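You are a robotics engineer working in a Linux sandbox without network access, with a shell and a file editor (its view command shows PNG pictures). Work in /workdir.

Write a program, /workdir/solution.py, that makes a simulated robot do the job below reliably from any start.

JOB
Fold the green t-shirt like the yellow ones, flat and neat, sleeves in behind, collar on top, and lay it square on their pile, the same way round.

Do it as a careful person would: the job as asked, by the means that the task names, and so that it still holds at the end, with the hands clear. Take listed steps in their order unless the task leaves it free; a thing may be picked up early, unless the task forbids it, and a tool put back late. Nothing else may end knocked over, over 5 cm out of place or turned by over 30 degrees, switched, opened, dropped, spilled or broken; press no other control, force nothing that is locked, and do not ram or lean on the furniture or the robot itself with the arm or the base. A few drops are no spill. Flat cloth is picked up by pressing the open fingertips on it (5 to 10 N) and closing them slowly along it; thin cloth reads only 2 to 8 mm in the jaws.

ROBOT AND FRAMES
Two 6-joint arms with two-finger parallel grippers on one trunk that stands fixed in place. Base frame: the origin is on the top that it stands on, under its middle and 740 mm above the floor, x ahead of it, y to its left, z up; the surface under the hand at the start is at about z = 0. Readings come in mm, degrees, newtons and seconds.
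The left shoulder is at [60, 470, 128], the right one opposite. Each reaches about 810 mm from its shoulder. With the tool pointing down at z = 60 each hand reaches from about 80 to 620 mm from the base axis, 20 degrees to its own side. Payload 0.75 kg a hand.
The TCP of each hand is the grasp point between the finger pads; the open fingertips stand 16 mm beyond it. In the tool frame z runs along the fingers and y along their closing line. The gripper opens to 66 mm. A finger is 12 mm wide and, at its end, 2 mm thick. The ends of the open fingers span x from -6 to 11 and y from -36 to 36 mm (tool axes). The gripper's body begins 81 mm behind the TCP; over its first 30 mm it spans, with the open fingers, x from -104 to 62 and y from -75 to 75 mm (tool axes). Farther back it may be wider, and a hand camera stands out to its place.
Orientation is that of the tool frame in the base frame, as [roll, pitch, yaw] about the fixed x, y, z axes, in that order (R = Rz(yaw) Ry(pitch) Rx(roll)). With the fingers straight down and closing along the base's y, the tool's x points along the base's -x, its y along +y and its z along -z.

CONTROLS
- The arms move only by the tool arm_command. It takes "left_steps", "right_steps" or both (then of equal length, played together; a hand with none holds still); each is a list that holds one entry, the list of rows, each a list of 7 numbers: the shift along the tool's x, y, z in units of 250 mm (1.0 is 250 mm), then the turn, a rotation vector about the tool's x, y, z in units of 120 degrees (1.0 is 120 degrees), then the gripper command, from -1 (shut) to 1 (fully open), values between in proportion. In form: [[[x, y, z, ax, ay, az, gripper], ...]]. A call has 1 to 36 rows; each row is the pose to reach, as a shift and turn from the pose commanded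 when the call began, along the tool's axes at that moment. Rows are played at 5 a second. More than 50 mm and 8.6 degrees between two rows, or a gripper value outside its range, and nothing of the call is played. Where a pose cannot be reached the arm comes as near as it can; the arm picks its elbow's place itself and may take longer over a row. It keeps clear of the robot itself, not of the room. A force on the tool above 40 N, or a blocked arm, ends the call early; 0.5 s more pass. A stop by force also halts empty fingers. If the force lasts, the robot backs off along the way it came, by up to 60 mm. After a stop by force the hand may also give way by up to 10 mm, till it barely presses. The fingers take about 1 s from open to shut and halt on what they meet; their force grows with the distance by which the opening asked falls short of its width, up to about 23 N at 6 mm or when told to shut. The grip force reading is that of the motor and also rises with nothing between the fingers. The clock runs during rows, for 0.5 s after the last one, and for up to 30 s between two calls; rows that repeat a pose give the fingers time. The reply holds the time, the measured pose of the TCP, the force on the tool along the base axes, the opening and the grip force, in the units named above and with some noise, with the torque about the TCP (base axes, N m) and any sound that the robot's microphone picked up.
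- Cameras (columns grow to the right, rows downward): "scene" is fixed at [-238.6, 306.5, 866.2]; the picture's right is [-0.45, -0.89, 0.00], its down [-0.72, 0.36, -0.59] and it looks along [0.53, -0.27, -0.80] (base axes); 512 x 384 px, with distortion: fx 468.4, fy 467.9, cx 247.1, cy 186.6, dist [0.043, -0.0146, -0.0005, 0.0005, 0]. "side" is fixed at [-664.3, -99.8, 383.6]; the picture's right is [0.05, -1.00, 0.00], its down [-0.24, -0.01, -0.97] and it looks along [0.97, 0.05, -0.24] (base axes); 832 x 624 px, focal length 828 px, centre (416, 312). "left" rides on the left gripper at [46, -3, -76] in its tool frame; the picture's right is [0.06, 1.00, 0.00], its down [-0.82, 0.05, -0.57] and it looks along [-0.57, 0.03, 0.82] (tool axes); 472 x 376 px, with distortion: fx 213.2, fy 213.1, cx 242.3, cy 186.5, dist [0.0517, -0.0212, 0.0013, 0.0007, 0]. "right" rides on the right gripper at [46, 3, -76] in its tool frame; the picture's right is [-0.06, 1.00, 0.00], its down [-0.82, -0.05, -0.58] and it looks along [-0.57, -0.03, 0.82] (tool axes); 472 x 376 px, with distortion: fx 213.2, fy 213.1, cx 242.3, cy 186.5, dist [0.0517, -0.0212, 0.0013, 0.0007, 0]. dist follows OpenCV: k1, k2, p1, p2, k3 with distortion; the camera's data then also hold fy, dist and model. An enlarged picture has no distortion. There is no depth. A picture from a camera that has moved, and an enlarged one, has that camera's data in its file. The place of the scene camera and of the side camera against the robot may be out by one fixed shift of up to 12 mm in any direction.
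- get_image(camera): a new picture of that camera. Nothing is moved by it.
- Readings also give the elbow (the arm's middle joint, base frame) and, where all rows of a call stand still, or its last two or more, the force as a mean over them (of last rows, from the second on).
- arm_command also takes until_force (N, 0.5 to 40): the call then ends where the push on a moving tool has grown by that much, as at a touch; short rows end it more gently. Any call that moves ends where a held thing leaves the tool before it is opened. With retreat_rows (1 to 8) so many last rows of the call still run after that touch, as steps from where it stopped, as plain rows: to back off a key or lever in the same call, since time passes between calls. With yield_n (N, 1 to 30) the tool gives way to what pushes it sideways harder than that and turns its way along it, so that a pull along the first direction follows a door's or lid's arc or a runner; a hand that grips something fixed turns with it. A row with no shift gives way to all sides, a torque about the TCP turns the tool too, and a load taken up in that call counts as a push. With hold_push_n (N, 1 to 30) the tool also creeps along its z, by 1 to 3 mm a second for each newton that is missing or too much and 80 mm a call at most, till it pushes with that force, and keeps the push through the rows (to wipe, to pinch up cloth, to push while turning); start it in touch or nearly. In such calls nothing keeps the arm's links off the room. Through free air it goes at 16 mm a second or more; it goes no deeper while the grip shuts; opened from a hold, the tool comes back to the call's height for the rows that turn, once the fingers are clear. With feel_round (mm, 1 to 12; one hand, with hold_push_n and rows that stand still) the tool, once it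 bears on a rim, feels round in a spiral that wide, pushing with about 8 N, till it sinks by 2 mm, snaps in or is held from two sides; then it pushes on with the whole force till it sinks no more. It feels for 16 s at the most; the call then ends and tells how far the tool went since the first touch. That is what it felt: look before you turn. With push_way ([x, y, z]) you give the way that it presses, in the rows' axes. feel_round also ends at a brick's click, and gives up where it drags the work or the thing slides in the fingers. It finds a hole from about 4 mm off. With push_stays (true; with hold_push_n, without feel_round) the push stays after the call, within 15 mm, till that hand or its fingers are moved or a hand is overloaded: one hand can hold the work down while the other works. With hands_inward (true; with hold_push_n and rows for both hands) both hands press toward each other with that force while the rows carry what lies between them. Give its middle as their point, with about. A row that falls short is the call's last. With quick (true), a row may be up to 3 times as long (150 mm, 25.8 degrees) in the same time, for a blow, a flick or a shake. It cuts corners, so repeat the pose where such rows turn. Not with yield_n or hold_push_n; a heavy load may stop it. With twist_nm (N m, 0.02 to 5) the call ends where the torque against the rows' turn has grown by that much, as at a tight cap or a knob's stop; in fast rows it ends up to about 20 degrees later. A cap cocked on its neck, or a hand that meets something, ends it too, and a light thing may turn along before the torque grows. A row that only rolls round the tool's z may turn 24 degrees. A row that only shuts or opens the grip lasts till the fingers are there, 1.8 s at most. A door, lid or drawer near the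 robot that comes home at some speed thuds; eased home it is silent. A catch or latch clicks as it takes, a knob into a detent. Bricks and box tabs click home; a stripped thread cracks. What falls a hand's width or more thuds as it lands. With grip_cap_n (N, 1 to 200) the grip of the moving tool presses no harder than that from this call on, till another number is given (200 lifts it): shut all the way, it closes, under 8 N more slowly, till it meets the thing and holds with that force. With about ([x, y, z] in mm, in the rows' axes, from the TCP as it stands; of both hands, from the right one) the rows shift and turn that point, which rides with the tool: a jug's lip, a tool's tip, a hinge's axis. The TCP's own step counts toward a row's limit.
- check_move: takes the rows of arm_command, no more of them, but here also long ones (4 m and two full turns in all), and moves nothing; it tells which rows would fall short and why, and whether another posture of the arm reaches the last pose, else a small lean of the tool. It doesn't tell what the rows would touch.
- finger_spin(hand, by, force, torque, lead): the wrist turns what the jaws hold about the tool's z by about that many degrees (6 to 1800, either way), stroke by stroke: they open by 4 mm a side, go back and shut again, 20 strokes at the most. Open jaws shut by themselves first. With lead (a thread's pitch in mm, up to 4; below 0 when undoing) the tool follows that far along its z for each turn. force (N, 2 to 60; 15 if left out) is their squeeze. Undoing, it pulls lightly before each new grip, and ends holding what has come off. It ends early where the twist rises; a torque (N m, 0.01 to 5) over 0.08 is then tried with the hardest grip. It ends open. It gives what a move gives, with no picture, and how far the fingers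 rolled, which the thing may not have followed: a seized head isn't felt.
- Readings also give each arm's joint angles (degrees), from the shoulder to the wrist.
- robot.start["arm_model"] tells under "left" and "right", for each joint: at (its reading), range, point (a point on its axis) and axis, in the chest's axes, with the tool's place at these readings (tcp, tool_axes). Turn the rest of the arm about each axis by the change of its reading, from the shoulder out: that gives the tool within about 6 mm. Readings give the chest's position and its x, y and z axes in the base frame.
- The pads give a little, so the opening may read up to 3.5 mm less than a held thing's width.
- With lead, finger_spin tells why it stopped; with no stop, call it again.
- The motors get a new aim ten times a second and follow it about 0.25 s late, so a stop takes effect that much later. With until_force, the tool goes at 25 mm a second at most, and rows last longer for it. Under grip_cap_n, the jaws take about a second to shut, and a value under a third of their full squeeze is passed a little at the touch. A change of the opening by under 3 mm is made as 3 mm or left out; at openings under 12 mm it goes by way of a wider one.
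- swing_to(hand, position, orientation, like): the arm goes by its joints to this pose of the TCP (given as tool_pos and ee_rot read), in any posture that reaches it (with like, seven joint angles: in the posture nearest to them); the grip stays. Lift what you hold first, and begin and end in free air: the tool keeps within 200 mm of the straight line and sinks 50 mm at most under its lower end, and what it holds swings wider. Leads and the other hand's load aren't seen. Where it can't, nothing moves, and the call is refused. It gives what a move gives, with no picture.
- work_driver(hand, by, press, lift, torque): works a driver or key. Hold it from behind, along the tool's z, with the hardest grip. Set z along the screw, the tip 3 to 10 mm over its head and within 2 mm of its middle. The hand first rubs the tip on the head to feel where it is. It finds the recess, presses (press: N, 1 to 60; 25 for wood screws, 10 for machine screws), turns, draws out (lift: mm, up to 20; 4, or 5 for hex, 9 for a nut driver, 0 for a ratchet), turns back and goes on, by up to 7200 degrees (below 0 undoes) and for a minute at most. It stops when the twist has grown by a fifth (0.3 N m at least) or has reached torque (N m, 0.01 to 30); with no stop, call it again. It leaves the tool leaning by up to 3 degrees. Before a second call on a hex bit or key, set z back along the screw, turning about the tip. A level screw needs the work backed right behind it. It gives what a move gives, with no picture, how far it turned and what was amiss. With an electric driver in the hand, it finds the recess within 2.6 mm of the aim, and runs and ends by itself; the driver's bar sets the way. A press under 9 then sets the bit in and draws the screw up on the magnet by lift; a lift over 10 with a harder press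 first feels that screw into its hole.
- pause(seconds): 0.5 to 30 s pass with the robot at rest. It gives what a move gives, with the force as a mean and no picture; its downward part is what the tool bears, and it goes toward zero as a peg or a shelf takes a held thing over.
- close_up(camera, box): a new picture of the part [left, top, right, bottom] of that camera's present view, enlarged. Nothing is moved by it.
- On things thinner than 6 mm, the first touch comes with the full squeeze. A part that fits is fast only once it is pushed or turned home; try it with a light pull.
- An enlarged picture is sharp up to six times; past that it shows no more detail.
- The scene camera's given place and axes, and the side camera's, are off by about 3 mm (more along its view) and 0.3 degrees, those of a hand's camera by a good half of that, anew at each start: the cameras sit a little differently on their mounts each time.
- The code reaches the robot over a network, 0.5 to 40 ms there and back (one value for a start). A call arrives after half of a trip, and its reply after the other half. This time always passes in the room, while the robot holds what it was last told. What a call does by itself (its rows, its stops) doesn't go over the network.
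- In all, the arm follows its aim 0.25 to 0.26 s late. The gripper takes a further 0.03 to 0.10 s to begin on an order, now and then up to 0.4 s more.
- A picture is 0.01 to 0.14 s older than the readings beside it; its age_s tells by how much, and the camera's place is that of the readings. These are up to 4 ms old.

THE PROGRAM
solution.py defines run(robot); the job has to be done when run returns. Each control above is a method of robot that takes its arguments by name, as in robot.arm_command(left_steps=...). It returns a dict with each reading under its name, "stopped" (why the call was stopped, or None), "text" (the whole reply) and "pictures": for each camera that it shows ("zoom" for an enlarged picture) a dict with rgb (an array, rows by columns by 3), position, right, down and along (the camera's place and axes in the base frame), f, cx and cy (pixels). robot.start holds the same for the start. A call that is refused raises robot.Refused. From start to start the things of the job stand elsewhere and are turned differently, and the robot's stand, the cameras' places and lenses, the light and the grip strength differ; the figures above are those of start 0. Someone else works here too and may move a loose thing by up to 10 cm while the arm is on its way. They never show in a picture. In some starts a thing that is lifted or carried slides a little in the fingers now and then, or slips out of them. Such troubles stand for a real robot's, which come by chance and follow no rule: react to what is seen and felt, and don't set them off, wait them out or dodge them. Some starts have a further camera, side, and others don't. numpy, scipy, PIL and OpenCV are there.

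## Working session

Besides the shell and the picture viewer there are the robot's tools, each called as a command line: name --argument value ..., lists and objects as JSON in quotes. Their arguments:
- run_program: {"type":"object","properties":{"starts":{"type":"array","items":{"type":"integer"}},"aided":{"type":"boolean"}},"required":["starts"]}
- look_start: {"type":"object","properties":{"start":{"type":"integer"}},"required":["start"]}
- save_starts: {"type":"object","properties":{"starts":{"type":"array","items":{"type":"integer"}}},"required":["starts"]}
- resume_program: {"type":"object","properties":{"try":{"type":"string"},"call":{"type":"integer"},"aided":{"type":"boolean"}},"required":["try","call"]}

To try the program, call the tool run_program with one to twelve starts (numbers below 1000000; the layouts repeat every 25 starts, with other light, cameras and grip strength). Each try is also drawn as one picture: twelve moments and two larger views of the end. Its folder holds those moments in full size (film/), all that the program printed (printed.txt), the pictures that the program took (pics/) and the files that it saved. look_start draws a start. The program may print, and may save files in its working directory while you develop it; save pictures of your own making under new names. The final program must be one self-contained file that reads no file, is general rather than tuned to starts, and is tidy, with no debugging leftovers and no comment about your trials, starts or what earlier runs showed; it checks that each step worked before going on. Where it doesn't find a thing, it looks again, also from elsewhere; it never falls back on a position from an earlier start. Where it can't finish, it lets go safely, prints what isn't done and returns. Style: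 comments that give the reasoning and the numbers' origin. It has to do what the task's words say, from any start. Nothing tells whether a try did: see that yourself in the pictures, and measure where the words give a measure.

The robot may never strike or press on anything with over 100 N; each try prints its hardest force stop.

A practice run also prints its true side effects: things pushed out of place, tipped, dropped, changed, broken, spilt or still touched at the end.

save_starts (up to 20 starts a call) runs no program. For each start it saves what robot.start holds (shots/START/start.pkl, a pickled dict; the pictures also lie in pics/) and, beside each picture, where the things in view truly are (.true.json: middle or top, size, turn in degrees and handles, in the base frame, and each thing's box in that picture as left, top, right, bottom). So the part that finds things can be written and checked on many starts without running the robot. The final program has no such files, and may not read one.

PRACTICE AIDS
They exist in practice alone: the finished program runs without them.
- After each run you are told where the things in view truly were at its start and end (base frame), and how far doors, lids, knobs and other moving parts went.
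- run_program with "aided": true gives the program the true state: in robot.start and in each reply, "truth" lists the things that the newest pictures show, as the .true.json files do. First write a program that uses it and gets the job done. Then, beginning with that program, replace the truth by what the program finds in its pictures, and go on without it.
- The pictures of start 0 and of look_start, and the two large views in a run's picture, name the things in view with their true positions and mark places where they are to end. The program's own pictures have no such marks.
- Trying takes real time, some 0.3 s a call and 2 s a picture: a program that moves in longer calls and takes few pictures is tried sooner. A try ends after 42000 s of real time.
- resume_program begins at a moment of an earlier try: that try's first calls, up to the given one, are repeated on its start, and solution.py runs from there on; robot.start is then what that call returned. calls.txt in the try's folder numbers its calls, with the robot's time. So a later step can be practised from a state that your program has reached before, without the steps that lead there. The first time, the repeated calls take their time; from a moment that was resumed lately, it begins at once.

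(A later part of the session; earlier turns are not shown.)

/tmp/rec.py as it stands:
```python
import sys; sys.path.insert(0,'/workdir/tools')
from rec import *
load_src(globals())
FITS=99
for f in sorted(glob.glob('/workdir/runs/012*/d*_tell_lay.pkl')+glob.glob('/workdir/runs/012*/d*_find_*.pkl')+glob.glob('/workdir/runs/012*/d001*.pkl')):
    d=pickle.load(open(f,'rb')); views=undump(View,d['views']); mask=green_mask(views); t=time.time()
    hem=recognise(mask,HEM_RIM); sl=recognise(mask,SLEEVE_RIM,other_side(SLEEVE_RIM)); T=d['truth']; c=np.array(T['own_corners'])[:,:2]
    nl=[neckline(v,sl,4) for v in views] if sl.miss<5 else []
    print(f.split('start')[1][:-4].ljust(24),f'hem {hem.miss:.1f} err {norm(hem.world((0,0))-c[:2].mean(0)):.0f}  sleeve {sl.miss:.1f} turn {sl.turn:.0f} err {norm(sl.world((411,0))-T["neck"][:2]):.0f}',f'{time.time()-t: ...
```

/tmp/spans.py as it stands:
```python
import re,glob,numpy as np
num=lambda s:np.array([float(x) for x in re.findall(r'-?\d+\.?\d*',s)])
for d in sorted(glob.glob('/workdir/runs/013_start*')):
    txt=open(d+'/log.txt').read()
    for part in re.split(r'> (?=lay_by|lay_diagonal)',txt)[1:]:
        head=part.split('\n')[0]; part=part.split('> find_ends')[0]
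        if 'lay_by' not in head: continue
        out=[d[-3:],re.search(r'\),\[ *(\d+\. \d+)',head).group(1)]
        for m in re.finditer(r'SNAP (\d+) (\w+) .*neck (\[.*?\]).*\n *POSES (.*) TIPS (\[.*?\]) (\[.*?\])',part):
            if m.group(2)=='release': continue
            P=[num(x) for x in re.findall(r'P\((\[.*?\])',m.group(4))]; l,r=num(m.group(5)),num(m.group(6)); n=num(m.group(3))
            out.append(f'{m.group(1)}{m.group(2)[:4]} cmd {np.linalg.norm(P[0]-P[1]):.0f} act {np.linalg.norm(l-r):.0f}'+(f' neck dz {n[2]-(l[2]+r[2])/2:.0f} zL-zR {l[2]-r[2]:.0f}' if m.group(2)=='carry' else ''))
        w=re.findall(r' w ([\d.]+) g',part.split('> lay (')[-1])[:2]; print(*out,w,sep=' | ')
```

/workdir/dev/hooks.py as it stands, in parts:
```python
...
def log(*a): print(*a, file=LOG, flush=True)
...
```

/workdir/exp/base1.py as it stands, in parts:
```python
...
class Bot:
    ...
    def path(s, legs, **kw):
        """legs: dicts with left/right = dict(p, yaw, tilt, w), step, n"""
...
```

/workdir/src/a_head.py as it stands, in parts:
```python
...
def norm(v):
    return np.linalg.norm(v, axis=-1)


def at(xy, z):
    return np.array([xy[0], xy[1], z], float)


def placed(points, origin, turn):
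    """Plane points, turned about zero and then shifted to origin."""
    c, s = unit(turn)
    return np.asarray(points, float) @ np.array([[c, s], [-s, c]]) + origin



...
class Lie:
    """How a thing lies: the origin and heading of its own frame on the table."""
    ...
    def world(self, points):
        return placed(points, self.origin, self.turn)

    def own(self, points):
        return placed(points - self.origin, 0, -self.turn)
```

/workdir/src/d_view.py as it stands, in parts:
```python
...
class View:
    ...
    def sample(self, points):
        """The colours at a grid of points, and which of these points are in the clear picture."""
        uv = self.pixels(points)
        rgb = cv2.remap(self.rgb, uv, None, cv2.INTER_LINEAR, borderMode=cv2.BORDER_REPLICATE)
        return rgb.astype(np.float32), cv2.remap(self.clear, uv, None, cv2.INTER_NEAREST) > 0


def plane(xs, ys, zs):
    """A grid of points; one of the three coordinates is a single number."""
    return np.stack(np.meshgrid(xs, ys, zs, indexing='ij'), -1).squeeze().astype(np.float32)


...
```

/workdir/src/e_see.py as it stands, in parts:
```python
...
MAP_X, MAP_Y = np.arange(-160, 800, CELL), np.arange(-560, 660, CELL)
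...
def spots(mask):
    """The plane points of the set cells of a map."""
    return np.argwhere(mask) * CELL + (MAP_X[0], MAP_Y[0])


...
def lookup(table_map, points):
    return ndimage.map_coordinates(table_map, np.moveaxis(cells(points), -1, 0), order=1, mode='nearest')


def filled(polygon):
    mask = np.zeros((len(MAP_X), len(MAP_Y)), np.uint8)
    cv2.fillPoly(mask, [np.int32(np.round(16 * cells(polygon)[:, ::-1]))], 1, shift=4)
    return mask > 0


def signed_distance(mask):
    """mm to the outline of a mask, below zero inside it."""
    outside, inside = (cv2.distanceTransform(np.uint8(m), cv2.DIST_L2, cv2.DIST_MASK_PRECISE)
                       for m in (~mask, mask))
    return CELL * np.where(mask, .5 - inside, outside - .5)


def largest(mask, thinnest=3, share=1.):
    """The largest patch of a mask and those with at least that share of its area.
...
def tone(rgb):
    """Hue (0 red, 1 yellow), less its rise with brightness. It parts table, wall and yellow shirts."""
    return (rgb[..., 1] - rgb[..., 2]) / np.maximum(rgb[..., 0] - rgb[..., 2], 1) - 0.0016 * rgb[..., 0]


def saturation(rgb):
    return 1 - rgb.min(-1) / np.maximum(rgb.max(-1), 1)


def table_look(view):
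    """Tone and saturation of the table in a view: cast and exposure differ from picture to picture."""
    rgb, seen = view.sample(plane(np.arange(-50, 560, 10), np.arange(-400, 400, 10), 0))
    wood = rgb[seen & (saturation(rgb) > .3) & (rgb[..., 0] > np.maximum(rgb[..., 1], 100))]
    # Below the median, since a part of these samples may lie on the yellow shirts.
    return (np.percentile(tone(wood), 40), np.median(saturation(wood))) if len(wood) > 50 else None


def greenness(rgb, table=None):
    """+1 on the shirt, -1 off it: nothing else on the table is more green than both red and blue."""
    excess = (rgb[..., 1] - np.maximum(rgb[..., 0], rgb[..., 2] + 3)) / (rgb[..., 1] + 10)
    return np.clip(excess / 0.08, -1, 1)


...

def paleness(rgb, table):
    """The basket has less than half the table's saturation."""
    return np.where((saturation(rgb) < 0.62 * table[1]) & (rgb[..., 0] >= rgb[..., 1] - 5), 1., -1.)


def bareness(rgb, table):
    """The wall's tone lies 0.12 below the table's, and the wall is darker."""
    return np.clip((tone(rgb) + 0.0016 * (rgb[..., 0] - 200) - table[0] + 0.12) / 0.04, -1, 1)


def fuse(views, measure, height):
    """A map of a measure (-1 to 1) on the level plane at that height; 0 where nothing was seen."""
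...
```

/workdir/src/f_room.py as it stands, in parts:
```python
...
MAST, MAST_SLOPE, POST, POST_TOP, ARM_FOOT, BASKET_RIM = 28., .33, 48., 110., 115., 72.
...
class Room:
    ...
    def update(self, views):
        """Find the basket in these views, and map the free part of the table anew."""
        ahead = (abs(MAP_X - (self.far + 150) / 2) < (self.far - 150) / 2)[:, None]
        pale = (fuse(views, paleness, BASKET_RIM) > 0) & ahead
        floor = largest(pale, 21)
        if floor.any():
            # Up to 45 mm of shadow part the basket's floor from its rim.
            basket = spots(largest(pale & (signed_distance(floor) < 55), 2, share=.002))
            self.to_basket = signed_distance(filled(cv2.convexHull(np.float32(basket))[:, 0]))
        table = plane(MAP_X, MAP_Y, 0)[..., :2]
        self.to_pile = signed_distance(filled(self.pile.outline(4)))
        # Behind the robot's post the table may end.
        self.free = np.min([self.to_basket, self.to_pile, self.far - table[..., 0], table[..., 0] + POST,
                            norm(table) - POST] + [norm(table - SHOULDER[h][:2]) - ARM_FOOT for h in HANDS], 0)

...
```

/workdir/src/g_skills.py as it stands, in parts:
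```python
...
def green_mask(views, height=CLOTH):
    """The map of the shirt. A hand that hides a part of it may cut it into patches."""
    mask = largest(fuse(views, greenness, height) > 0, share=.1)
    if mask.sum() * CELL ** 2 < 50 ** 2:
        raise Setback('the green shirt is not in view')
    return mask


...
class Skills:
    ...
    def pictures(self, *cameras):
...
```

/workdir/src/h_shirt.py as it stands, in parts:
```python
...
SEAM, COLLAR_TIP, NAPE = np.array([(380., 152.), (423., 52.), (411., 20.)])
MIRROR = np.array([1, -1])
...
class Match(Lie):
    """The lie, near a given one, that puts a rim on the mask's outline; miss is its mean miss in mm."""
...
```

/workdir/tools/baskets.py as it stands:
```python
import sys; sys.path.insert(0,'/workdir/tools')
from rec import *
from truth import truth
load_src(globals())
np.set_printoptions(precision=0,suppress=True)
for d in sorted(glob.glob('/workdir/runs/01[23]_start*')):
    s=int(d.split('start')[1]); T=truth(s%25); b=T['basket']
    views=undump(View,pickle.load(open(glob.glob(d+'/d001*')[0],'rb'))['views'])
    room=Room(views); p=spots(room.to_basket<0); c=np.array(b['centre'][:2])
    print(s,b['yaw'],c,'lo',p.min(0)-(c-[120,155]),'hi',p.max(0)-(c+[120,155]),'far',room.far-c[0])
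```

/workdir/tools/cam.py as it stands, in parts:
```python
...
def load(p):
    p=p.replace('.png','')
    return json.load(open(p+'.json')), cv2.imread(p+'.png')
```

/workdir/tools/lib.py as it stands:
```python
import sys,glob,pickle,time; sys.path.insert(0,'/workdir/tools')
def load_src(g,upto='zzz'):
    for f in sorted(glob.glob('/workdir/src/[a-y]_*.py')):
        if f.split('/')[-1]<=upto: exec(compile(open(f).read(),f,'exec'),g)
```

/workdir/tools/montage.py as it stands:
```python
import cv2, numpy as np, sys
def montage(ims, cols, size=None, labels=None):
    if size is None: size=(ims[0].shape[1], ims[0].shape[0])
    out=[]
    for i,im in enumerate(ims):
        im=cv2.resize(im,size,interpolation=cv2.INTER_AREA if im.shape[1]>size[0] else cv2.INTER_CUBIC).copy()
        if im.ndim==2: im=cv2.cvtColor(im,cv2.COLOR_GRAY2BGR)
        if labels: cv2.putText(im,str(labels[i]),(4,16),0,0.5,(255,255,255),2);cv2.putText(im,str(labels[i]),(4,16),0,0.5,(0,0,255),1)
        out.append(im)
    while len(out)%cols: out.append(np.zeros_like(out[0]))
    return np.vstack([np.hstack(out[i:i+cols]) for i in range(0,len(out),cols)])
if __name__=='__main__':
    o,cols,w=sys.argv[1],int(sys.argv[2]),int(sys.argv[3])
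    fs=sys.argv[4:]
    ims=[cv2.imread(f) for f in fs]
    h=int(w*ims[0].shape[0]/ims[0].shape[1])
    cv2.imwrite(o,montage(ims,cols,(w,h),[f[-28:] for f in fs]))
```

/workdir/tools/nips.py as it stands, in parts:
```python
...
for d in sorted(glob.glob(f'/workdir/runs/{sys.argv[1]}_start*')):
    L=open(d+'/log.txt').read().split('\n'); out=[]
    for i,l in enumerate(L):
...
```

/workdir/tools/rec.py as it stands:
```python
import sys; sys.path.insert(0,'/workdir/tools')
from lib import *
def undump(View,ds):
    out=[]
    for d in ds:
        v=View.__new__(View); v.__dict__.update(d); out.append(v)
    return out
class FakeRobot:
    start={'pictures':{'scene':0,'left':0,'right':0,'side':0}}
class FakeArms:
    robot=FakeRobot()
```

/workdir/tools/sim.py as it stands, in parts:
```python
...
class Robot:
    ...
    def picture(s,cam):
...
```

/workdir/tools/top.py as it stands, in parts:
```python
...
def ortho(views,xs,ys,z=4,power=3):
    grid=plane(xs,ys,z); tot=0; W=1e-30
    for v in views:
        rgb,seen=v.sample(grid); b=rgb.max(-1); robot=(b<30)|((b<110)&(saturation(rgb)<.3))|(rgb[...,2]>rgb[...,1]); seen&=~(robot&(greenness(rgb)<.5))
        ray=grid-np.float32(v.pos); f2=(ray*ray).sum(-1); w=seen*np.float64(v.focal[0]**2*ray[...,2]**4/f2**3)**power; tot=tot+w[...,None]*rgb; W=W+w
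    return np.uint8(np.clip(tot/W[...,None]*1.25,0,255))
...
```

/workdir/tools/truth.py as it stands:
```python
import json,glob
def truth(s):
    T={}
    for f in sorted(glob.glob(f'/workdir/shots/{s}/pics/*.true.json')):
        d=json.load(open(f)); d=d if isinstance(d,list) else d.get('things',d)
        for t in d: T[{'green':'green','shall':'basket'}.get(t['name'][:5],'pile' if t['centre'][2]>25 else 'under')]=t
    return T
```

```bash
cd /workdir; python3 - <<'E'
s=open('src/f_room.py').read()
old=s[s.index("        pale = (fuse(views, paleness"):s.index("        table = plane(MAP_X")]
new='''        floor = largest((fuse(views, paleness, BASKET_RIM) > 0) & ahead, 21)
        if floor.any():
            # Up to 45 mm of its walls' shadow lie between the basket's floor and its rim.
            basket = largest((fuse(views, drabness, BASKET_RIM) > 0) & (signed_distance(floor) < 50), 7)
            self.to_basket = signed_distance(filled(cv2.convexHull(np.float32(spots(basket)))[:, 0]))
'''
s=s.replace(old,new)
open('src/f_room.py','w').write(s)
s=open('src/e_see.py').read()
s=s.replace('''"""Tone and saturation of the table in a view: cast and exposure differ from picture to picture."""''','''"""Tone, saturation and red of the table in a view: cast and exposure differ among pictures."""''')
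s=s.replace('''    # Below the median, since a part of these samples may lie on the yellow shirts.
    return (np.percentile(tone(wood), 40), np.median(saturation(wood))) if len(wood) > 50 else None''','''    if len(wood) < 50:
        return None
    # The tone is taken below the median, since a part of these samples may lie on the yellow shirts.
    return np.percentile(tone(wood), 40), np.median(saturation(wood)), np.median(wood[:, 0])''')
s=s.replace('''def bareness(''','''def drabness(rgb, table):
    """Pale, or in a deeper shadow than any on the open table."""
    return np.where(rgb[..., 0] < .7 * table[2], -greenness(rgb), paleness(rgb, table))


def bareness(''')
open('src/e_see.py','w').write(s)
E
python3 tools/baskets.py
```

```text
200 -90.0 [400. 520.] lo [-38. -10.] hi [ 42. -18.] far 175.0
201 -90.0 [500. 470.] lo [-20.  -5.] hi [45. 32.] far 177.5
202 -90.0 [500. 370.] lo [-12.  -5.] hi [55. 48.] far 182.5
203 -90.0 [400. 520.] lo [-22. -10.] hi [ 60. -18.] far 187.5
206 -90.0 [500. 470.] lo [-12.  -8.] hi [80. 32.] far 180.0
207 -90.0 [450. 520.] lo [  0. -15.] hi [  52. -100.] far 180.0
208 -90.0 [500. 470.] lo [-22.  -2.] hi [45. 32.] far 177.5
209 -90.0 [450. 520.] lo [-45. -12.] hi [ 48. -18.] far 177.5
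211 -90.0 [500. 420.] lo [-5. -5.] hi [52. 50.] far 180.0
212 -90.0 [500. 470.] lo [-32.  -8.] hi [45. 32.] far 175.0
214 -90.0 [500. 470.] lo [-20.  -5.] hi [45. 32.] far 175.0
218 -90.0 [500. 470.] lo [-20.  -5.] hi [45. 32.] far 177.5
300 -90.0 [400. 520.] lo [-12. -12.] hi [ 42. -18.] far 175.0
301 -90.0 [500. 470.] lo [-20.  -8.] hi [45. 32.] far 177.5
302 -90.0 [500. 370.] lo [-8. -5.] hi [52. 45.] far 182.5
303 -90.0 [400. 520.] lo [-25.  -8.] hi [ 52. -18.] far 187.5
304 -90.0 [450. 420.] lo [ 0. -2.] hi [55. 32.] far 180.0
310 -90.0 [500. 470.] lo [-25.  -5.] hi [52. 32.] far 177.5
313 -90.0 [500. 370.] lo [-10.  -5.] hi [48. 48.] far 172.5
314 -90.0 [500. 470.] lo [-58.  -8.] hi [42. 32.] far 172.5
317 -90.0 [450. 520.] lo [ 0. -8.] hi [ 52. -18.] far 175.0
319 -90.0 [500. 520.] lo [-12. -12.] hi [ 45. -80.] far 175.0
322 -90.0 [500. 470.] lo [-52.  -8.] hi [58. 32.] far 180.0
323 -90.0 [400. 420.] lo [ 2. 50.] hi [52. 62.] far 180.0
```

```bash
cd /workdir; cat > /tmp/b.py <<'E'
import sys; sys.path.insert(0,'/workdir/tools')
from rec import *
from truth import truth
from montage import montage
load_src(globals())
ims=[]
for d in sorted(glob.glob('/workdir/runs/01[23]_start*')):
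    s=int(d.split('start')[1]); T=truth(s%25); c=np.array(T['basket']['centre'][:2])
    views=undump(View,pickle.load(open(glob.glob(d+'/d001*')[0],'rb'))['views'])
    xs,ys=np.arange(c[0]+220,c[0]-300,-2.),np.arange(c[1]+150,c[1]-400,-2.)
    px=lambda p:tuple(np.int32([(ys[0]-p[1])/2,(xs[0]-p[0])/2]).tolist())
    def f(rgb,table): return np.clip(np.minimum(saturation(rgb)/table[1],rgb[...,0]/table[2])-.9,-1,.49)
    m=lookup(fuse(views,f,72),plane(xs,ys,0)[...,:2])+.9; im=cv2.applyColorMap(np.uint8(np.clip((m-.4)/.7,0,1)*255),cv2.COLORMAP_JET); cv2.rectangle(im,px(c+[120,155]),px(c-[120,155]),(255,255,255),1); cv2.putText(im,str(s),(5,20),0,.7,(255,255,255),2); ims.append(im)
cv2.imwrite('/workdir/view/t.jpg',montage(ims,7))
E
python3 /tmp/b.py
```

```text
(no output)
```

View /workdir/view/t.jpg

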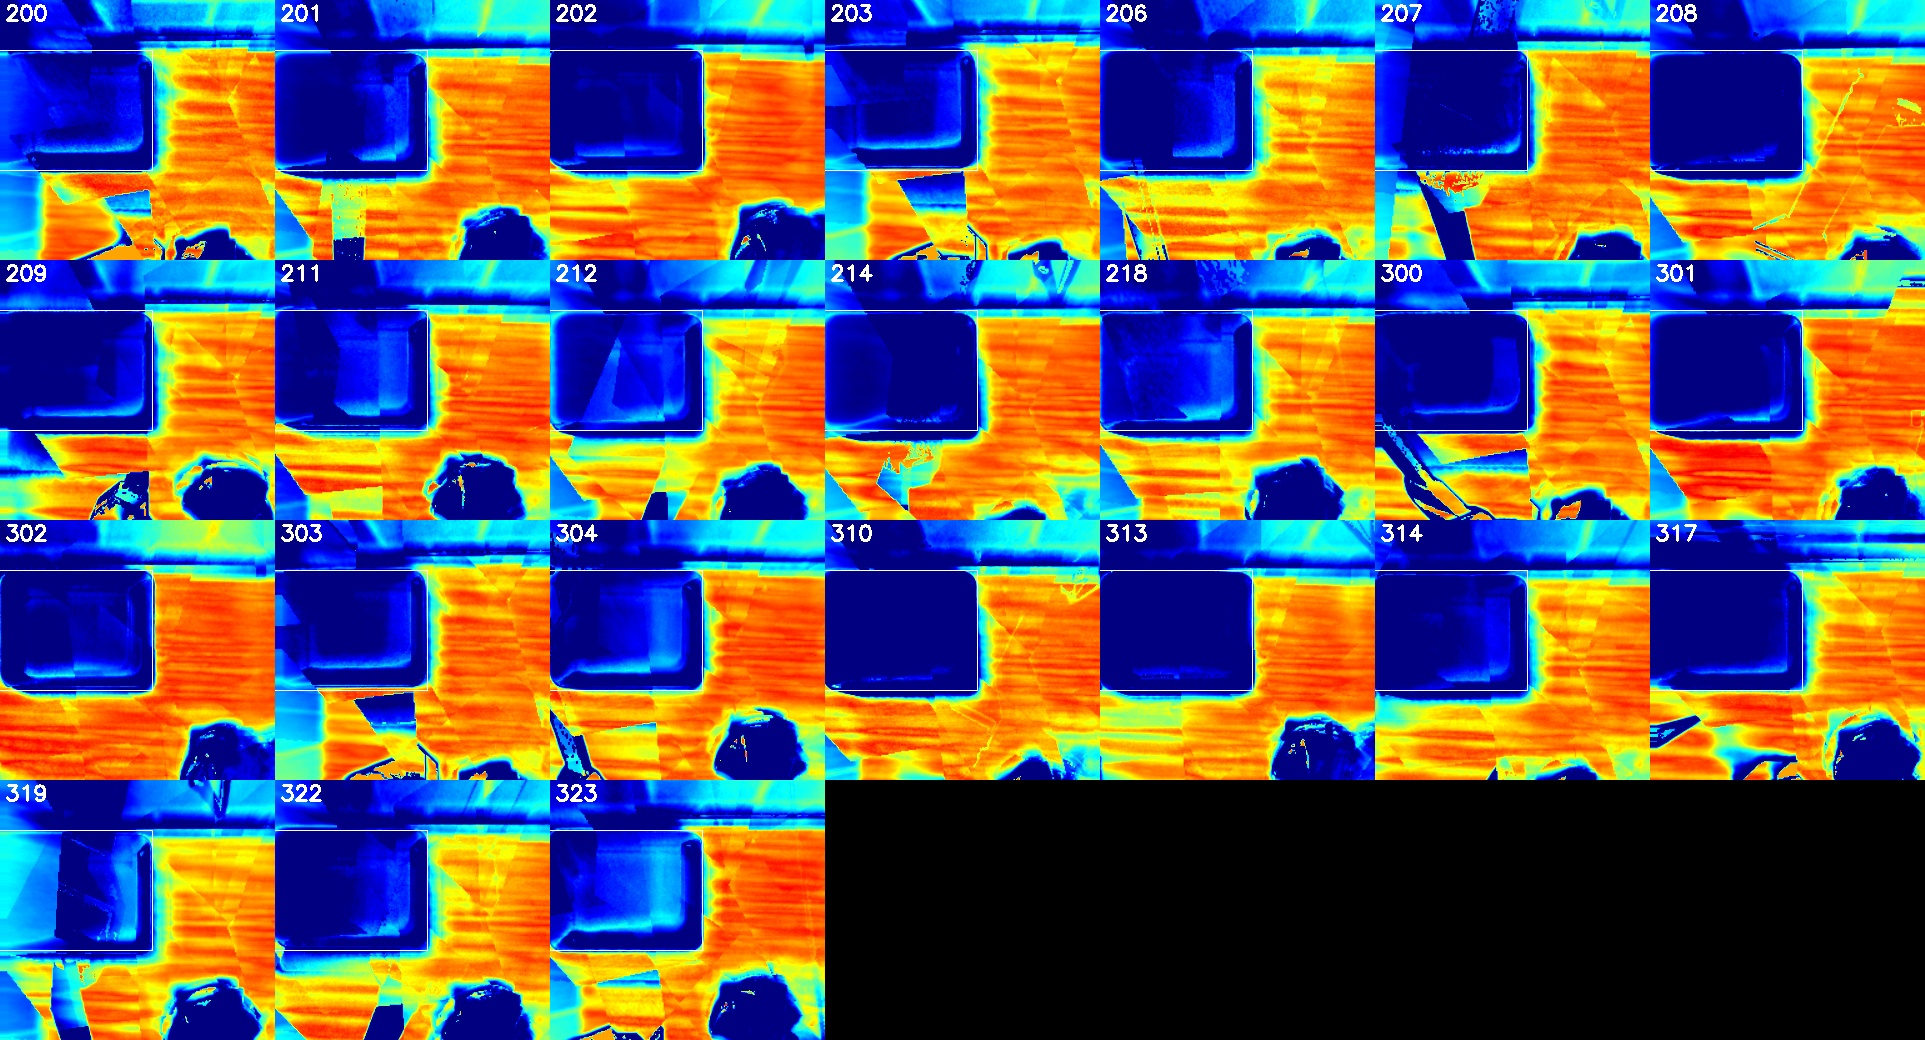

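```bash
cd /workdir; python3 - <<'E'
s=open('src/f_room.py').read()
old=s[s.index("        ahead = (abs(MAP_X"):s.index("        table = plane(MAP_X")]
new='''        # At the rim's height, the foot of the wall shows up to 40 mm before the table's edge.
        ahead = ((MAP_X > 150) & (MAP_X < self.far - 45))[:, None]
        basket = largest((fuse(views, drabness, BASKET_RIM) > 0) & ahead, 35)
        if basket.any():
            self.to_basket = signed_distance(filled(cv2.convexHull(np.float32(spots(basket)))[:, 0]))
'''
s=s.replace(old,new)
open('src/f_room.py','w').write(s)
s=open('src/e_see.py').read()
old=s[s.index("def paleness("):s.index("def bareness(")]
s=s.replace(old,'''def drabness(rgb, table):
    """The basket has under 0.65 of the table's saturation or, in its own shadow, of its brightness."""
    likeness = np.minimum(saturation(rgb) / table[1], rgb[..., 0] / table[2])
    return np.minimum(np.clip((.71 - likeness) / .06, -1, 1), -greenness(rgb))


''')
open('src/e_see.py','w').write(s)
E
python3 tools/baskets.py
```

```text
200 -90.0 [400. 520.] lo [-128.  -10.] hi [  8. -18.] far 175.0
201 -90.0 [500. 470.] lo [-18.   0.] hi [10. 32.] far 177.5
202 -90.0 [500. 370.] lo [-228.   -2.] hi [ 15. 132.] far 182.5
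203 -90.0 [400. 520.] lo [-118.   -5.] hi [ 20. -18.] far 187.5
206 -90.0 [500. 470.] lo [-18.  -8.] hi [12. 32.] far 180.0
207 -90.0 [450. 520.] lo [-28.  -2.] hi [ 12. -18.] far 180.0
208 -90.0 [500. 470.] lo [-20.   0.] hi [10. 32.] far 177.5
209 -90.0 [450. 520.] lo [-95. -10.] hi [ 10. -18.] far 177.5
211 -90.0 [500. 420.] lo [-228.   -2.] hi [12. 82.] far 180.0
212 -90.0 [500. 470.] lo [-18.  -2.] hi [ 8. 32.] far 175.0
214 -90.0 [500. 470.] lo [-15. 178.] hi [ 8. 32.] far 175.0
218 -90.0 [500. 470.] lo [-20.   0.] hi [10. 32.] far 177.5
300 -90.0 [400. 520.] lo [-35. -12.] hi [  8. -18.] far 175.0
301 -90.0 [500. 470.] lo [-18.  -2.] hi [10. 32.] far 177.5
302 -90.0 [500. 370.] lo [-8. -2.] hi [15. -5.] far 182.5
303 -90.0 [400. 520.] lo [-118.   -5.] hi [ 20. -18.] far 187.5
304 -90.0 [450. 420.] lo [ 0. -2.] hi [12. 82.] far 180.0
310 -90.0 [500. 470.] lo [-15.  -2.] hi [10. 32.] far 177.5
313 -90.0 [500. 370.] lo [-228.   -2.] hi [  5. 132.] far 172.5
314 -90.0 [500. 470.] lo [-20.  -2.] hi [ 5. 32.] far 172.5
317 -90.0 [450. 520.] lo [ 0. -8.] hi [  8. -18.] far 175.0
319 -90.0 [500. 520.] lo [-20.  -8.] hi [  8. -18.] far 175.0
322 -90.0 [500. 470.] lo [-12.  -2.] hi [12. 32.] far 180.0
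323 -90.0 [400. 420.] lo [-125.    0.] hi [12. 82.] far 180.0
```

```bash
cd /workdir; python3 - <<'E'
s=open('src/f_room.py').read()
s=s.replace("ahead = ((MAP_X > 150) & (MAP_X < self.far - 45))[:, None]","ahead = ((MAP_X > 200) & (MAP_X < self.far - 45))[:, None] & (abs(MAP_Y) < 530)")
s=s.replace("signed_distance(filled(cv2.convexHull(np.float32(spots(basket)))[:, 0]))","signed_distance(basket)")
open('src/f_room.py','w').write(s)
s=open('src/e_see.py').read()
s=s.replace("return np.minimum(np.clip((.71 - likeness) / .06, -1, 1), -greenness(rgb))","return np.where(greenness(rgb) < 1, np.clip((.71 - likeness) / .06, -1, 1), -1)")
open('src/e_see.py','w').write(s)
E
python3 tools/baskets.py
```

```text
200 -90.0 [400. 520.] lo [ -2. -10.] hi [   8. -148.] far 175.0
201 -90.0 [500. 470.] lo [-15.   0.] hi [ 10. -98.] far 177.5
202 -90.0 [500. 370.] lo [-12.  -2.] hi [15.  2.] far 182.5
203 -90.0 [400. 520.] lo [ 5. -5.] hi [  20. -148.] far 187.5
206 -90.0 [500. 470.] lo [-15.  -8.] hi [ 12. -98.] far 180.0
207 -90.0 [450. 520.] lo [  0. -12.] hi [  12. -148.] far 180.0
208 -90.0 [500. 470.] lo [-20.   0.] hi [ 10. -98.] far 177.5
209 -90.0 [450. 520.] lo [ -5. -10.] hi [  10. -148.] far 177.5
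211 -90.0 [500. 420.] lo [-5. -2.] hi [ 12. -48.] far 180.0
212 -90.0 [500. 470.] lo [-18.  -2.] hi [  8. -98.] far 175.0
214 -90.0 [500. 470.] lo [-20.   0.] hi [  8. -98.] far 175.0
218 -90.0 [500. 470.] lo [-20.   0.] hi [ 10. -98.] far 177.5
300 -90.0 [400. 520.] lo [ -5. -12.] hi [   8. -148.] far 175.0
301 -90.0 [500. 470.] lo [-18.  -2.] hi [ 10. -98.] far 177.5
302 -90.0 [500. 370.] lo [-8. -2.] hi [15. -5.] far 182.5
303 -90.0 [400. 520.] lo [ 8. -5.] hi [  20. -148.] far 187.5
304 -90.0 [450. 420.] lo [ 0. -2.] hi [ 12. -48.] far 180.0
310 -90.0 [500. 470.] lo [-15.  -2.] hi [ 10. -98.] far 177.5
313 -90.0 [500. 370.] lo [-10.  -2.] hi [5. 2.] far 172.5
314 -90.0 [500. 470.] lo [-20.  -2.] hi [  5. -98.] far 172.5
317 -90.0 [450. 520.] lo [ 0. -8.] hi [   8. -148.] far 175.0
319 -90.0 [500. 520.] lo [-18.  -8.] hi [   8. -148.] far 175.0
322 -90.0 [500. 470.] lo [-12.  -2.] hi [ 12. -98.] far 180.0
323 -90.0 [400. 420.] lo [-2.  0.] hi [ 12. -48.] far 180.0
```

```bash
cd /workdir; python3 - <<'E'
import sys; sys.path.insert(0,'tools')
from truth import truth
import numpy as np
for s in range(25):
    T=truth(s); p=T.get('pile') or dict(centre=[58,-198],yaw=-68); b=np.array(T['basket']['centre'][:2]); g=T['green']
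    h=np.radians(p['yaw']+90); c=np.array(p['centre'][:2]); u=np.array([np.cos(h),np.sin(h)]); v=np.array([-u[1],u[0]])
    pc=c+114*u+95*v; bc=b-[120,155]
    print(s,'far',b[0]+180,'basket corner',bc,'pile',c,p['yaw']+90,'its corner',pc.round(),'gap',np.linalg.norm(pc-bc).round(),'heap',g['centre'][:2],'c3',g['own_corners'][3][:2])
E
```

```text
0 far 580.0 basket corner [280. 365.] pile [ 108. -197.] -1.0 its corner [ 224. -104.] gap 472.0 heap [41.0, 243.0] c3 [-67.0, 184.0]
1 far 680.0 basket corner [380. 315.] pile [ 128. -239.] 27.0 its corner [ 186. -103.] gap 460.0 heap [191.0, 145.0] c3 [78.0, 97.0]
2 far 680.0 basket corner [380. 215.] pile [ 184. -238.] -9.0 its corner [ 311. -162.] gap 383.0 heap [202.0, 30.0] c3 [88.0, -16.0]
3 far 580.0 basket corner [280. 365.] pile [  60. -239.] -13.0 its corner [ 192. -172.] gap 544.0 heap [2.0, 219.0] c3 [-105.0, 157.0]
4 far 630.0 basket corner [330. 265.] pile [  58 -198] 22 its corner [128. -67.] gap 389.0 heap [171.0, 125.0] c3 [50.0, 104.0]
5 far 630.0 basket corner [330. 265.] pile [  78. -233.] 22.0 its corner [ 148. -102.] gap 410.0 heap [165.0, 165.0] c3 [47.0, 132.0]
6 far 680.0 basket corner [380. 315.] pile [ 111. -215.] 23.0 its corner [179. -83.] gap 446.0 heap [141.0, 182.0] c3 [28.0, 133.0]
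7 far 630.0 basket corner [330. 365.] pile [ 105. -251.] -17.0 its corner [ 242. -193.] gap 565.0 heap [94.0, 193.0] c3 [-26.0, 166.0]
8 far 680.0 basket corner [380. 315.] pile [ 144. -177.] -9.0 its corner [ 271. -101.] gap 430.0 heap [147.0, 140.0] c3 [24.0, 141.0]
9 far 630.0 basket corner [330. 365.] pile [ 166. -239.] -4.0 its corner [ 286. -152.] gap 519.0 heap [164.0, 206.0] c3 [41.0, 211.0]
10 far 680.0 basket corner [380. 315.] pile [ 197. -137.] 9.0 its corner [295. -25.] gap 351.0 heap [134.0, 182.0] c3 [47.0, 95.0]
11 far 680.0 basket corner [380. 265.] pile [ 153. -191.] 18.0 its corner [232. -65.] gap 362.0 heap [219.0, 147.0] c3 [97.0, 133.0]
12 far 680.0 basket corner [380. 315.] pile [ 179. -202.] -15.0 its corner [ 314. -140.] gap 460.0 heap [195.0, 180.0] c3 [85.0, 124.0]
13 far 680.0 basket corner [380. 215.] pile [ 196. -228.] 15.0 its corner [ 282. -107.] gap 336.0 heap [221.0, 47.0] c3 [102.0, 19.0]
14 far 680.0 basket corner [380. 315.] pile [ 205. -200.] 0.0 its corner [ 319. -105.] gap 424.0 heap [124.0, 218.0] c3 [16.0, 159.0]
15 far 680.0 basket corner [380. 315.] pile [ 101. -222.] -1.0 its corner [ 217. -129.] gap 473.0 heap [143.0, 202.0] c3 [55.0, 115.0]
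16 far 680.0 basket corner [380. 215.] pile [ 134. -237.] -19.0 its corner [ 273. -184.] gap 413.0 heap [200.0, 2.0] c3 [81.0, -28.0]
17 far 630.0 basket corner [330. 365.] pile [  94. -188.] 17.0 its corner [175. -64.] gap 456.0 heap [164.0, 207.0] c3 [55.0, 150.0]
18 far 680.0 basket corner [380. 315.] pile [ 206. -258.] -6.0 its corner [ 329. -175.] gap 493.0 heap [205.0, 216.0] c3 [95.0, 161.0]
19 far 680.0 basket corner [380. 365.] pile [ 217. -245.] 3.0 its corner [ 326. -144.] gap 512.0 heap [215.0, 237.0] c3 [101.0, 191.0]
20 far 630.0 basket corner [330. 265.] pile [ 150. -204.] 28.0 its corner [206. -67.] gap 354.0 heap [178.0, 128.0] c3 [70.0, 69.0]
21 far 630.0 basket corner [330. 315.] pile [ 116. -195.] 2.0 its corner [227. -96.] gap 424.0 heap [83.0, 192.0] c3 [-21.0, 125.0]
22 far 680.0 basket corner [380. 315.] pile [ 204. -217.] 24.0 its corner [270. -84.] gap 414.0 heap [197.0, 183.0] c3 [77.0, 160.0]
23 far 580.0 basket corner [280. 265.] pile [ 106. -224.] -17.0 its corner [ 243. -166.] gap 433.0 heap [124.0, 139.0] c3 [8.0, 100.0]
24 far 680.0 basket corner [380. 315.] pile [ 230. -156.] 23.0 its corner [298. -24.] gap 349.0 heap [212.0, 155.0] c3 [91.0, 136.0]
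```

```bash
cd /workdir; cat > /tmp/tails.py <<'E'
import sys; sys.path.insert(0,'/workdir/tools')
import os; os.environ['BOX']='(100,520,-200,260)'
from top import *
import re
ims=[]
for d in sorted(glob.glob('/workdir/runs/013_start*')):
    L=open(d+'/log.txt').read().split('\n'); after=False
    for i,l in enumerate(L):
        if '< trail' in l: after=True
        m=re.search(r'SNAP (\d+) nip',l)
        if m and after:
            after=False; f=f'{d}/d{int(m.group(1))+1:03d}_pinch.pkl'
            if os.path.exists(f):
                D=pickle.load(open(f,'rb')); views=[v for v in undump(View,D['views']) if v.camera!='scene']
                hand=views[-1].camera; p=D['poses'][hand]['tip']; xs,ys=np.arange(p[0]+110,p[0]-110,-1.),np.arange(p[1]+110,p[1]-110,-1.)
                im=ortho(views,xs,ys)[...,::-1].copy(); px=lambda q:tuple(np.int32([ys[0]-q[1],xs[0]-q[0]]).tolist())
                cv2.circle(im,px(p),5,(255,0,255),2)
                pre=[x for x in L[:i] if 'SNAP' in x][-1]; C=eval(re.search(r'corners (\[\[.*?\]\])',pre).group(1))+[eval(re.search(r'neck (\[.*?\])',pre).group(1))]
                for k,c in enumerate(C): cv2.putText(im,'0123n'[k],px(c),0,.5,(255,255,255),2); cv2.circle(im,px(c),2,(0,0,255),-1)
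                held=np.argmax([c[2] for c in C])
                cv2.putText(im,f"{d[-3:]}/{m.group(1)} {hand[0]} held {'0123n'[held]}",(3,14),0,.5,(255,255,255),2); ims.append(im)
cv2.imwrite('/workdir/view/t.jpg',montage(ims,9,(210,210)))
E
python3 /tmp/tails.py
```

```text
(no output)
```

View /workdir/view/t.jpg

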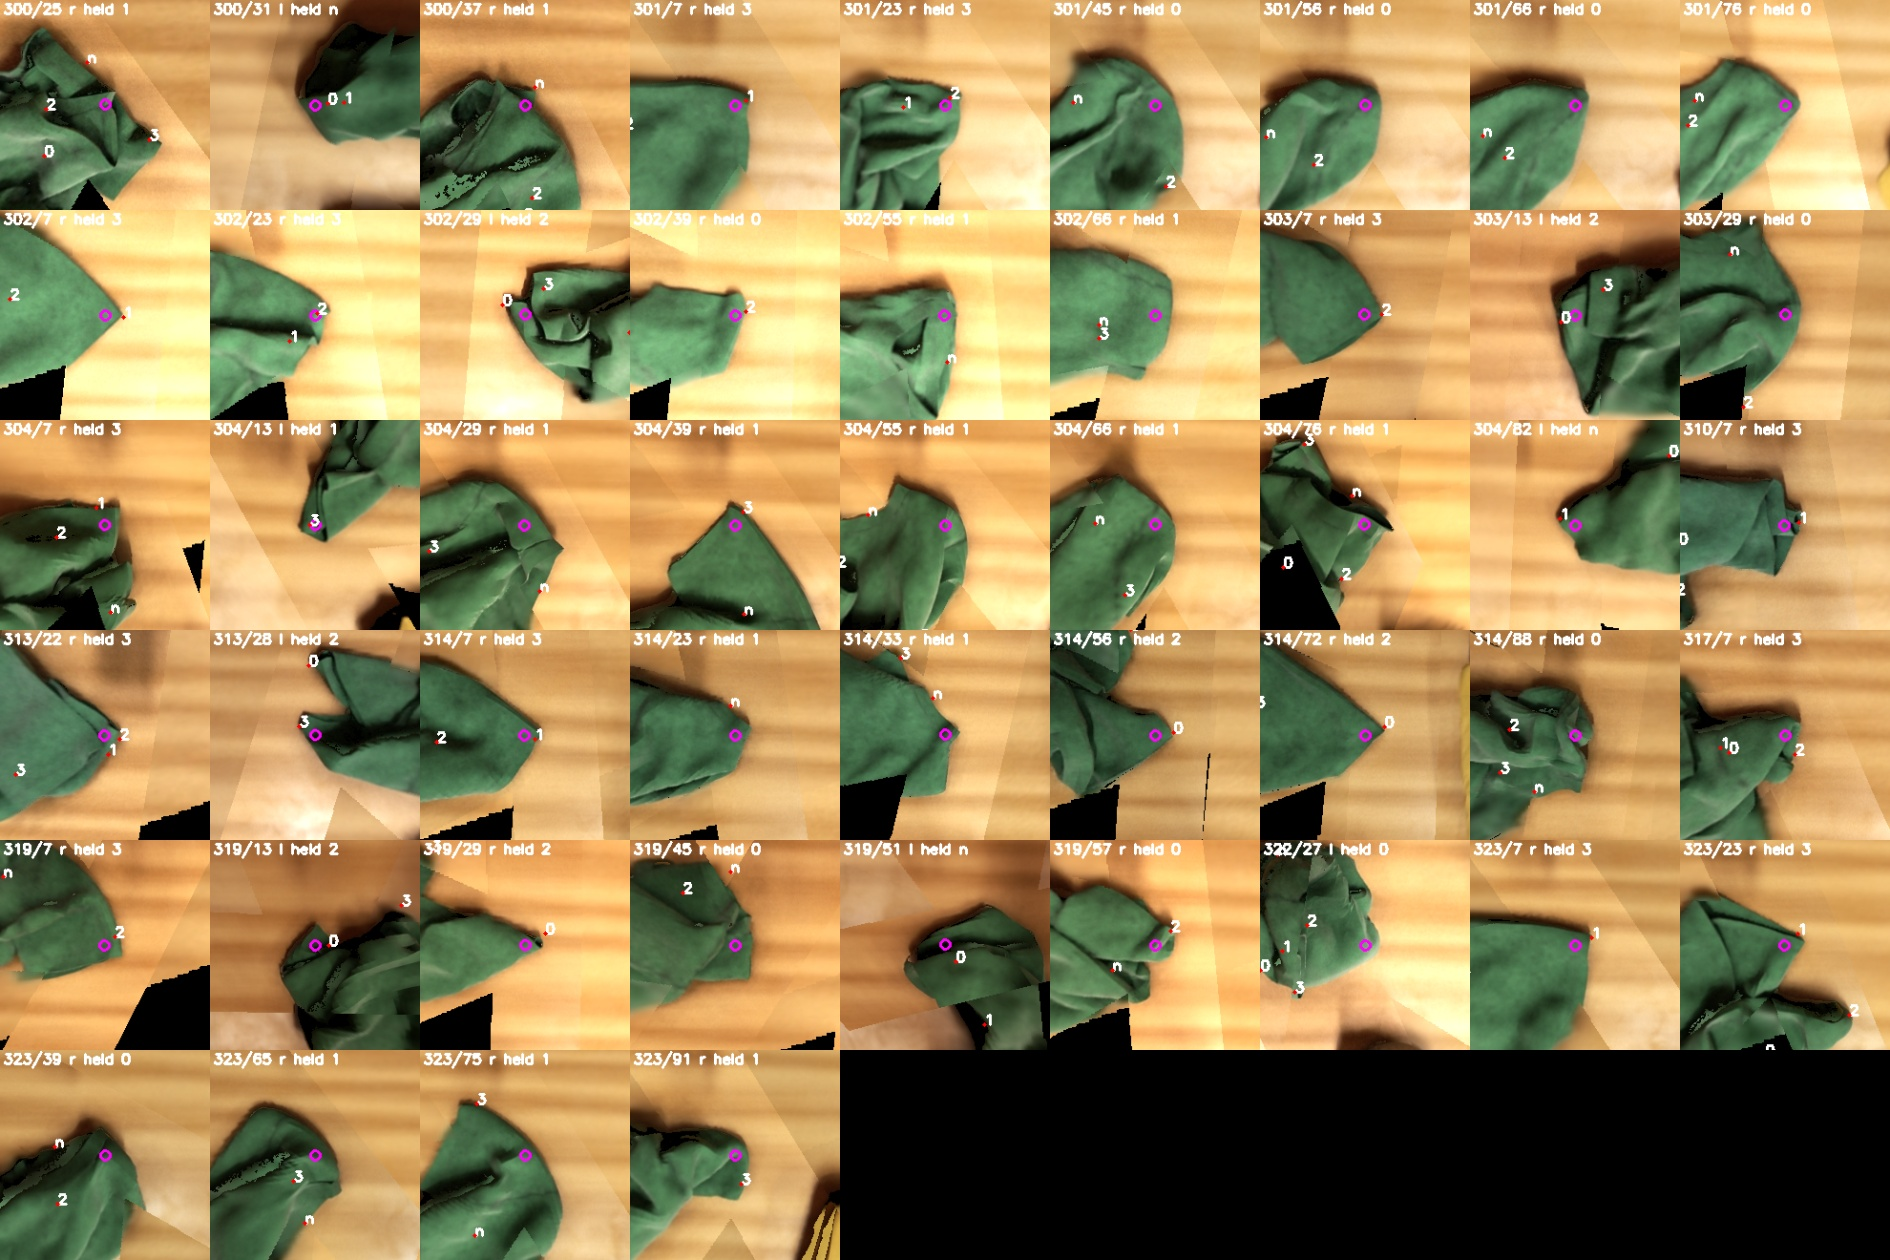

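```bash
cd /workdir; python3 /tmp/spans.py | cut -c1-220
```

```text
301 | 374. 130 | 13nip cmd 253 act 253 | 15carr cmd 253 act 250 neck dz 13 zL-zR 6 | 16lay_ cmd 253 act 252 | ['3.2', '2.2']
301 | 14. 142 | 29nip cmd 285 act 295 | 31carr cmd 285 act 281 neck dz -400 zL-zR 13 | 32lay_ cmd 285 act 284 | ['3.5', '2.0']
301 | 374. 130 | 35nip cmd 226 act 226 | 37carr cmd 250 act 237 neck dz 3 zL-zR 28 | 38lay_ cmd 250 act 240 | ['3.8', '2.2']
302 | 374. 130 | 13nip cmd 258 act 258 | 15carr cmd 258 act 255 neck dz -2 zL-zR 11 | 16lay_ cmd 259 act 247 | ['3.5', '2.1']
302 | 374. 130 | 45nip cmd 261 act 258 | 47carr cmd 260 act 256 neck dz -3 zL-zR 8 | 48lay_ cmd 262 act 254 | ['2.8', '2.1']
303 | 374. 130 | 19nip cmd 248 act 252 | 21carr cmd 250 act 245 neck dz 13 zL-zR 14 | 22lay_ cmd 250 act 249 | ['3.8', '2.7']
304 | 381. 115 | 19nip cmd 227 act 231 | 21carr cmd 228 act 225 neck dz -5 zL-zR 12 | 22lay_ cmd 227 act 226 | ['2.6', '2.1']
304 | 381. 115 | 45nip cmd 226 act 227 | 47carr cmd 226 act 220 neck dz 18 zL-zR 13 | 48lay_ cmd 226 act 220 | ['3.6', '3.1']
310 | 381. 115 | ['65.9', '65.9']
310 | 381. 115 | ['65.9', '65.5']
310 | 381. 115 | ['65.9', '65.9']
313 | 14. 142 | 34nip cmd 287 act 290 | 36nip cmd 275 act 274 | 38nip cmd 276 act 278 | ['65.9', '65.9']
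313 | 14. 142 | 43nip cmd 277 act 284 | 45nip cmd 264 act 270 | 47nip cmd 264 act 268 | ['65.9', '65.9']
314 | 381. 115 | 13nip cmd 221 act 228 | 15carr cmd 221 act 214 neck dz -3 zL-zR 28 | 16lay_ cmd 222 act 222 | ['3.1', '2.2']
314 | 14. 142 | 39nip cmd 275 act 275 | 41carr cmd 274 act 264 neck dz -392 zL-zR 37 | 42lay_ cmd 274 act 275 | ['2.8', '2.8']
314 | 381. 115 | 45nip cmd 221 act 225 | 47carr cmd 221 act 217 neck dz -11 zL-zR 10 | 48lay_ cmd 222 act 218 | ['2.1', '3.2']
314 | 381. 115 | 62nip cmd 225 act 230 | 64carr cmd 225 act 212 neck dz 10 zL-zR 26 | 65lay_ cmd 226 act 227 | ['2.6', '2.4']
314 | 381. 115 | 78nip cmd 233 act 236 | 80carr cmd 233 act 221 neck dz 14 zL-zR 29 | 81lay_ cmd 233 act 228 | ['2.2', '3.3']
317 | 14. 142 | 13nip cmd 282 act 293 | 15carr cmd 282 act 280 neck dz -413 zL-zR 14 | 16lay_ cmd 282 act 285 | ['2.5', '2.1']
317 | 369. 142 | 19nip cmd 254 act 254 | 21carr cmd 274 act 275 neck dz -70 zL-zR 9 | 22lay_ cmd 274 act 276 | ['3.8', '2.4']
317 | 14. 142 | ['65.7', '65.9']
317 | 14. 142 | ['65.7', '65.9']
317 | 14. 142 | ['65.7', '65.9']
319 | 369. 142 | 19nip cmd 277 act 281 | 21carr cmd 277 act 274 neck dz 2 zL-zR 12 | 22lay_ cmd 278 act 274 | ['2.1', '1.8']
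319 | 369. 142 | 35nip cmd 279 act 278 | 37carr cmd 280 act 281 neck dz -12 zL-zR 9 | 38lay_ cmd 280 act 279 | ['1.5', '2.1']
319 | 369. 142 | 63nip cmd 276 act 280 | 65carr cmd 277 act 277 neck dz 20 zL-zR 9 | 66lay_ cmd 276 act 277 | ['2.7', '2.1']
319 | 369. 142 | 70nip cmd 257 act 260 | 72carr cmd 274 act 274 neck dz -14 zL-zR 12 | 73lay_ cmd 273 act 274 | ['3.9', '2.1']
323 | 369. 142 | 13nip cmd 270 act 272 | 15carr cmd 274 act 271 neck dz 4 zL-zR 16 | 16lay_ cmd 274 act 272 | ['2.7', '2.0']
323 | 369. 142 | 29nip cmd 284 act 280 | 31carr cmd 283 act 283 neck dz -18 zL-zR 13 | 32lay_ cmd 283 act 281 | ['2.0', '2.0']
323 | 14. 142 | 45nip cmd 280 act 278 | 47carr cmd 281 act 281 neck dz -392 zL-zR 17 | 48lay_ cmd 281 act 281 | ['3.1', '3.1']
323 | 369. 142 | ['66.0', '64.3']
323 | 369. 142 | 55nip cmd 266 act 263 | 57carr cmd 274 act 268 neck dz 0 zL-zR 10 | 58lay_ cmd 274 act 270 | ['2.7', '2.0']
323 | 369. 142 | 81nip cmd 288 act 286 | 83carr cmd 288 act 285 neck dz 11 zL-zR -8 | 84lay_ cmd 288 act 282 | ['2.0', '2.0']
```

```bash
cd /workdir; cat tools/necks.py; ls runs/012*/d*pkl | sed 's/.*_\(d[0-9]*_\)\?//' | sort | uniq -c; ls runs/012*/*front* runs/013*/*front* runs/012*/*strip* 2>/dev/null
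```

```text
"""necks.py out files...: the neck region in the shirt's frame, by the best view."""
import sys; sys.path.insert(0,'/workdir/tools')
from rec import *
load_src(globals())
from montage import montage
ims=[]
for f in sys.argv[2:]:
    d=pickle.load(open(f,'rb')); views=undump(View,d['views']); t=d['truth']; mask=largest(fuse(views,greenness,4)>0)
    rim=np.array([(395,115),COLLAR_TIP,NAPE,NAPE*FAR,COLLAR_TIP*FAR]); n=np.array(t['neck'][:2]); best=None
    for turn in range(0,360,15):
        lie,miss=refit(mask,rim,Lie(n-placed((411,0),0,turn),turn))
        if norm(lie.world((411,0))-n)<45 and (best is None or miss<best[1]): best=lie,miss
    if best is None: continue
    lie=best[0]; g=plane(np.arange(440,310,-.6),np.arange(95,-95,-.6),5); g[...,:2]=lie.world(g[...,:2]); c=at(lie.world((380,0)),0)
    def q(v):
        rgb,seen=v.sample(g); r=c-v.pos; return (seen&(greenness(rgb)>0))[60:170,60:-60].mean()**4*v.focal[0]*abs(r[2])/norm(r)**2
    vs=sorted(views,key=q)[::-1]
    for v in vs[:2]:
        rgb,seen=v.sample(g); m=np.median(rgb[80:,60:-60,1]); im=np.uint8(np.clip((rgb[...,1]/m-1)*300+128,0,255)); im=cv2.cvtColor(im,cv2.COLOR_GRAY2BGR)
        cv2.putText(im,f.split('start')[-1][:8]+f' {v.camera[0]} {1/q(v):.1f} m{best[1]:.1f}',(3,14),0,.5,(0,0,255),1); ims.append(im)
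cv2.imwrite(sys.argv[1],montage(ims,6,(317,217)))
     12 bearings.pkl
      7 ends.pkl
     15 lay.pkl
     58 pinch.pkl
      2 strip.pkl
runs/012_start203/d024_find_strip.pkl
runs/012_start206/d024_find_strip.pkl
runs/013_start319/d076_front_up.pkl
```

```bash
cd /workdir; cat > tools/necks.py <<'E'
"""necks.py out files...: the neck region in the shirt's frame, by the best views; F/B = true face."""
import sys; sys.path.insert(0,'/workdir/tools')
from rec import *
load_src(globals())
from montage import montage
RIM=np.array([(400,105),COLLAR_TIP,NAPE,NAPE*MIRROR,COLLAR_TIP*MIRROR,(400,-105)])
def neck_of(f):
    d=pickle.load(open(f,'rb')); views=undump(View,d['views']); t=d['truth']
    if t['neck'][2]>25: return None
    mask=green_mask(views); n=np.array(t['neck'][:2]); best=None
    for turn in range(0,360,30):
        m=Match(mask,RIM,Lie(n-placed((411,0),0,turn),turn))
        if norm(m.world((411,0))-n)<25 and (best is None or m.miss<best.miss): best=m
    if best is None or best.miss>3.6: return None
    c=best.own(np.array(t['own_corners'])[:,:2]); return views,best,c[3,1]>c[2,1]
if __name__=='__main__':
  ims=[]
  for f in sys.argv[2:]:
    r=neck_of(f)
    if not r: continue
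    views,lie,front=r; g=plane(np.arange(440,310,-.6),np.arange(95,-95,-.6),5); g[...,:2]=lie.world(g[...,:2]); c=at(lie.world((380,0)),0)
    def q(v):
        rgb,seen=v.sample(g); r=c-v.pos; return 1e-9+(seen&(greenness(rgb)>0))[60:170,60:-60].mean()**4*v.focal[0]*abs(r[2])/norm(r)**2
    for v in sorted(views,key=q)[::-1][:1]:
        rgb,seen=v.sample(g); m=np.median(rgb[80:,60:-60,1]); im=np.uint8(np.clip((rgb[...,1]/m-1)*300+128,0,255)); im=cv2.cvtColor(im,cv2.COLOR_GRAY2BGR)
        cv2.putText(im,'FB'[not front]+f.split('start')[-1][:8]+f' {v.camera[0]} {1/q(v):.1f} m{lie.miss:.1f}',(3,18),0,.65,(0,0,255),2); ims.append(im); print(f,front)
  cv2.imwrite(sys.argv[1],montage(ims,8,(237,162)))
E
python3 tools/necks.py view/t.jpg runs/012*/d*{ends,lay,strip}.pkl runs/013*/d*{find_ends,front_up}.pkl > /tmp/necks.txt; wc -l /tmp/necks.txt
```

```text
28 /tmp/necks.txt
```

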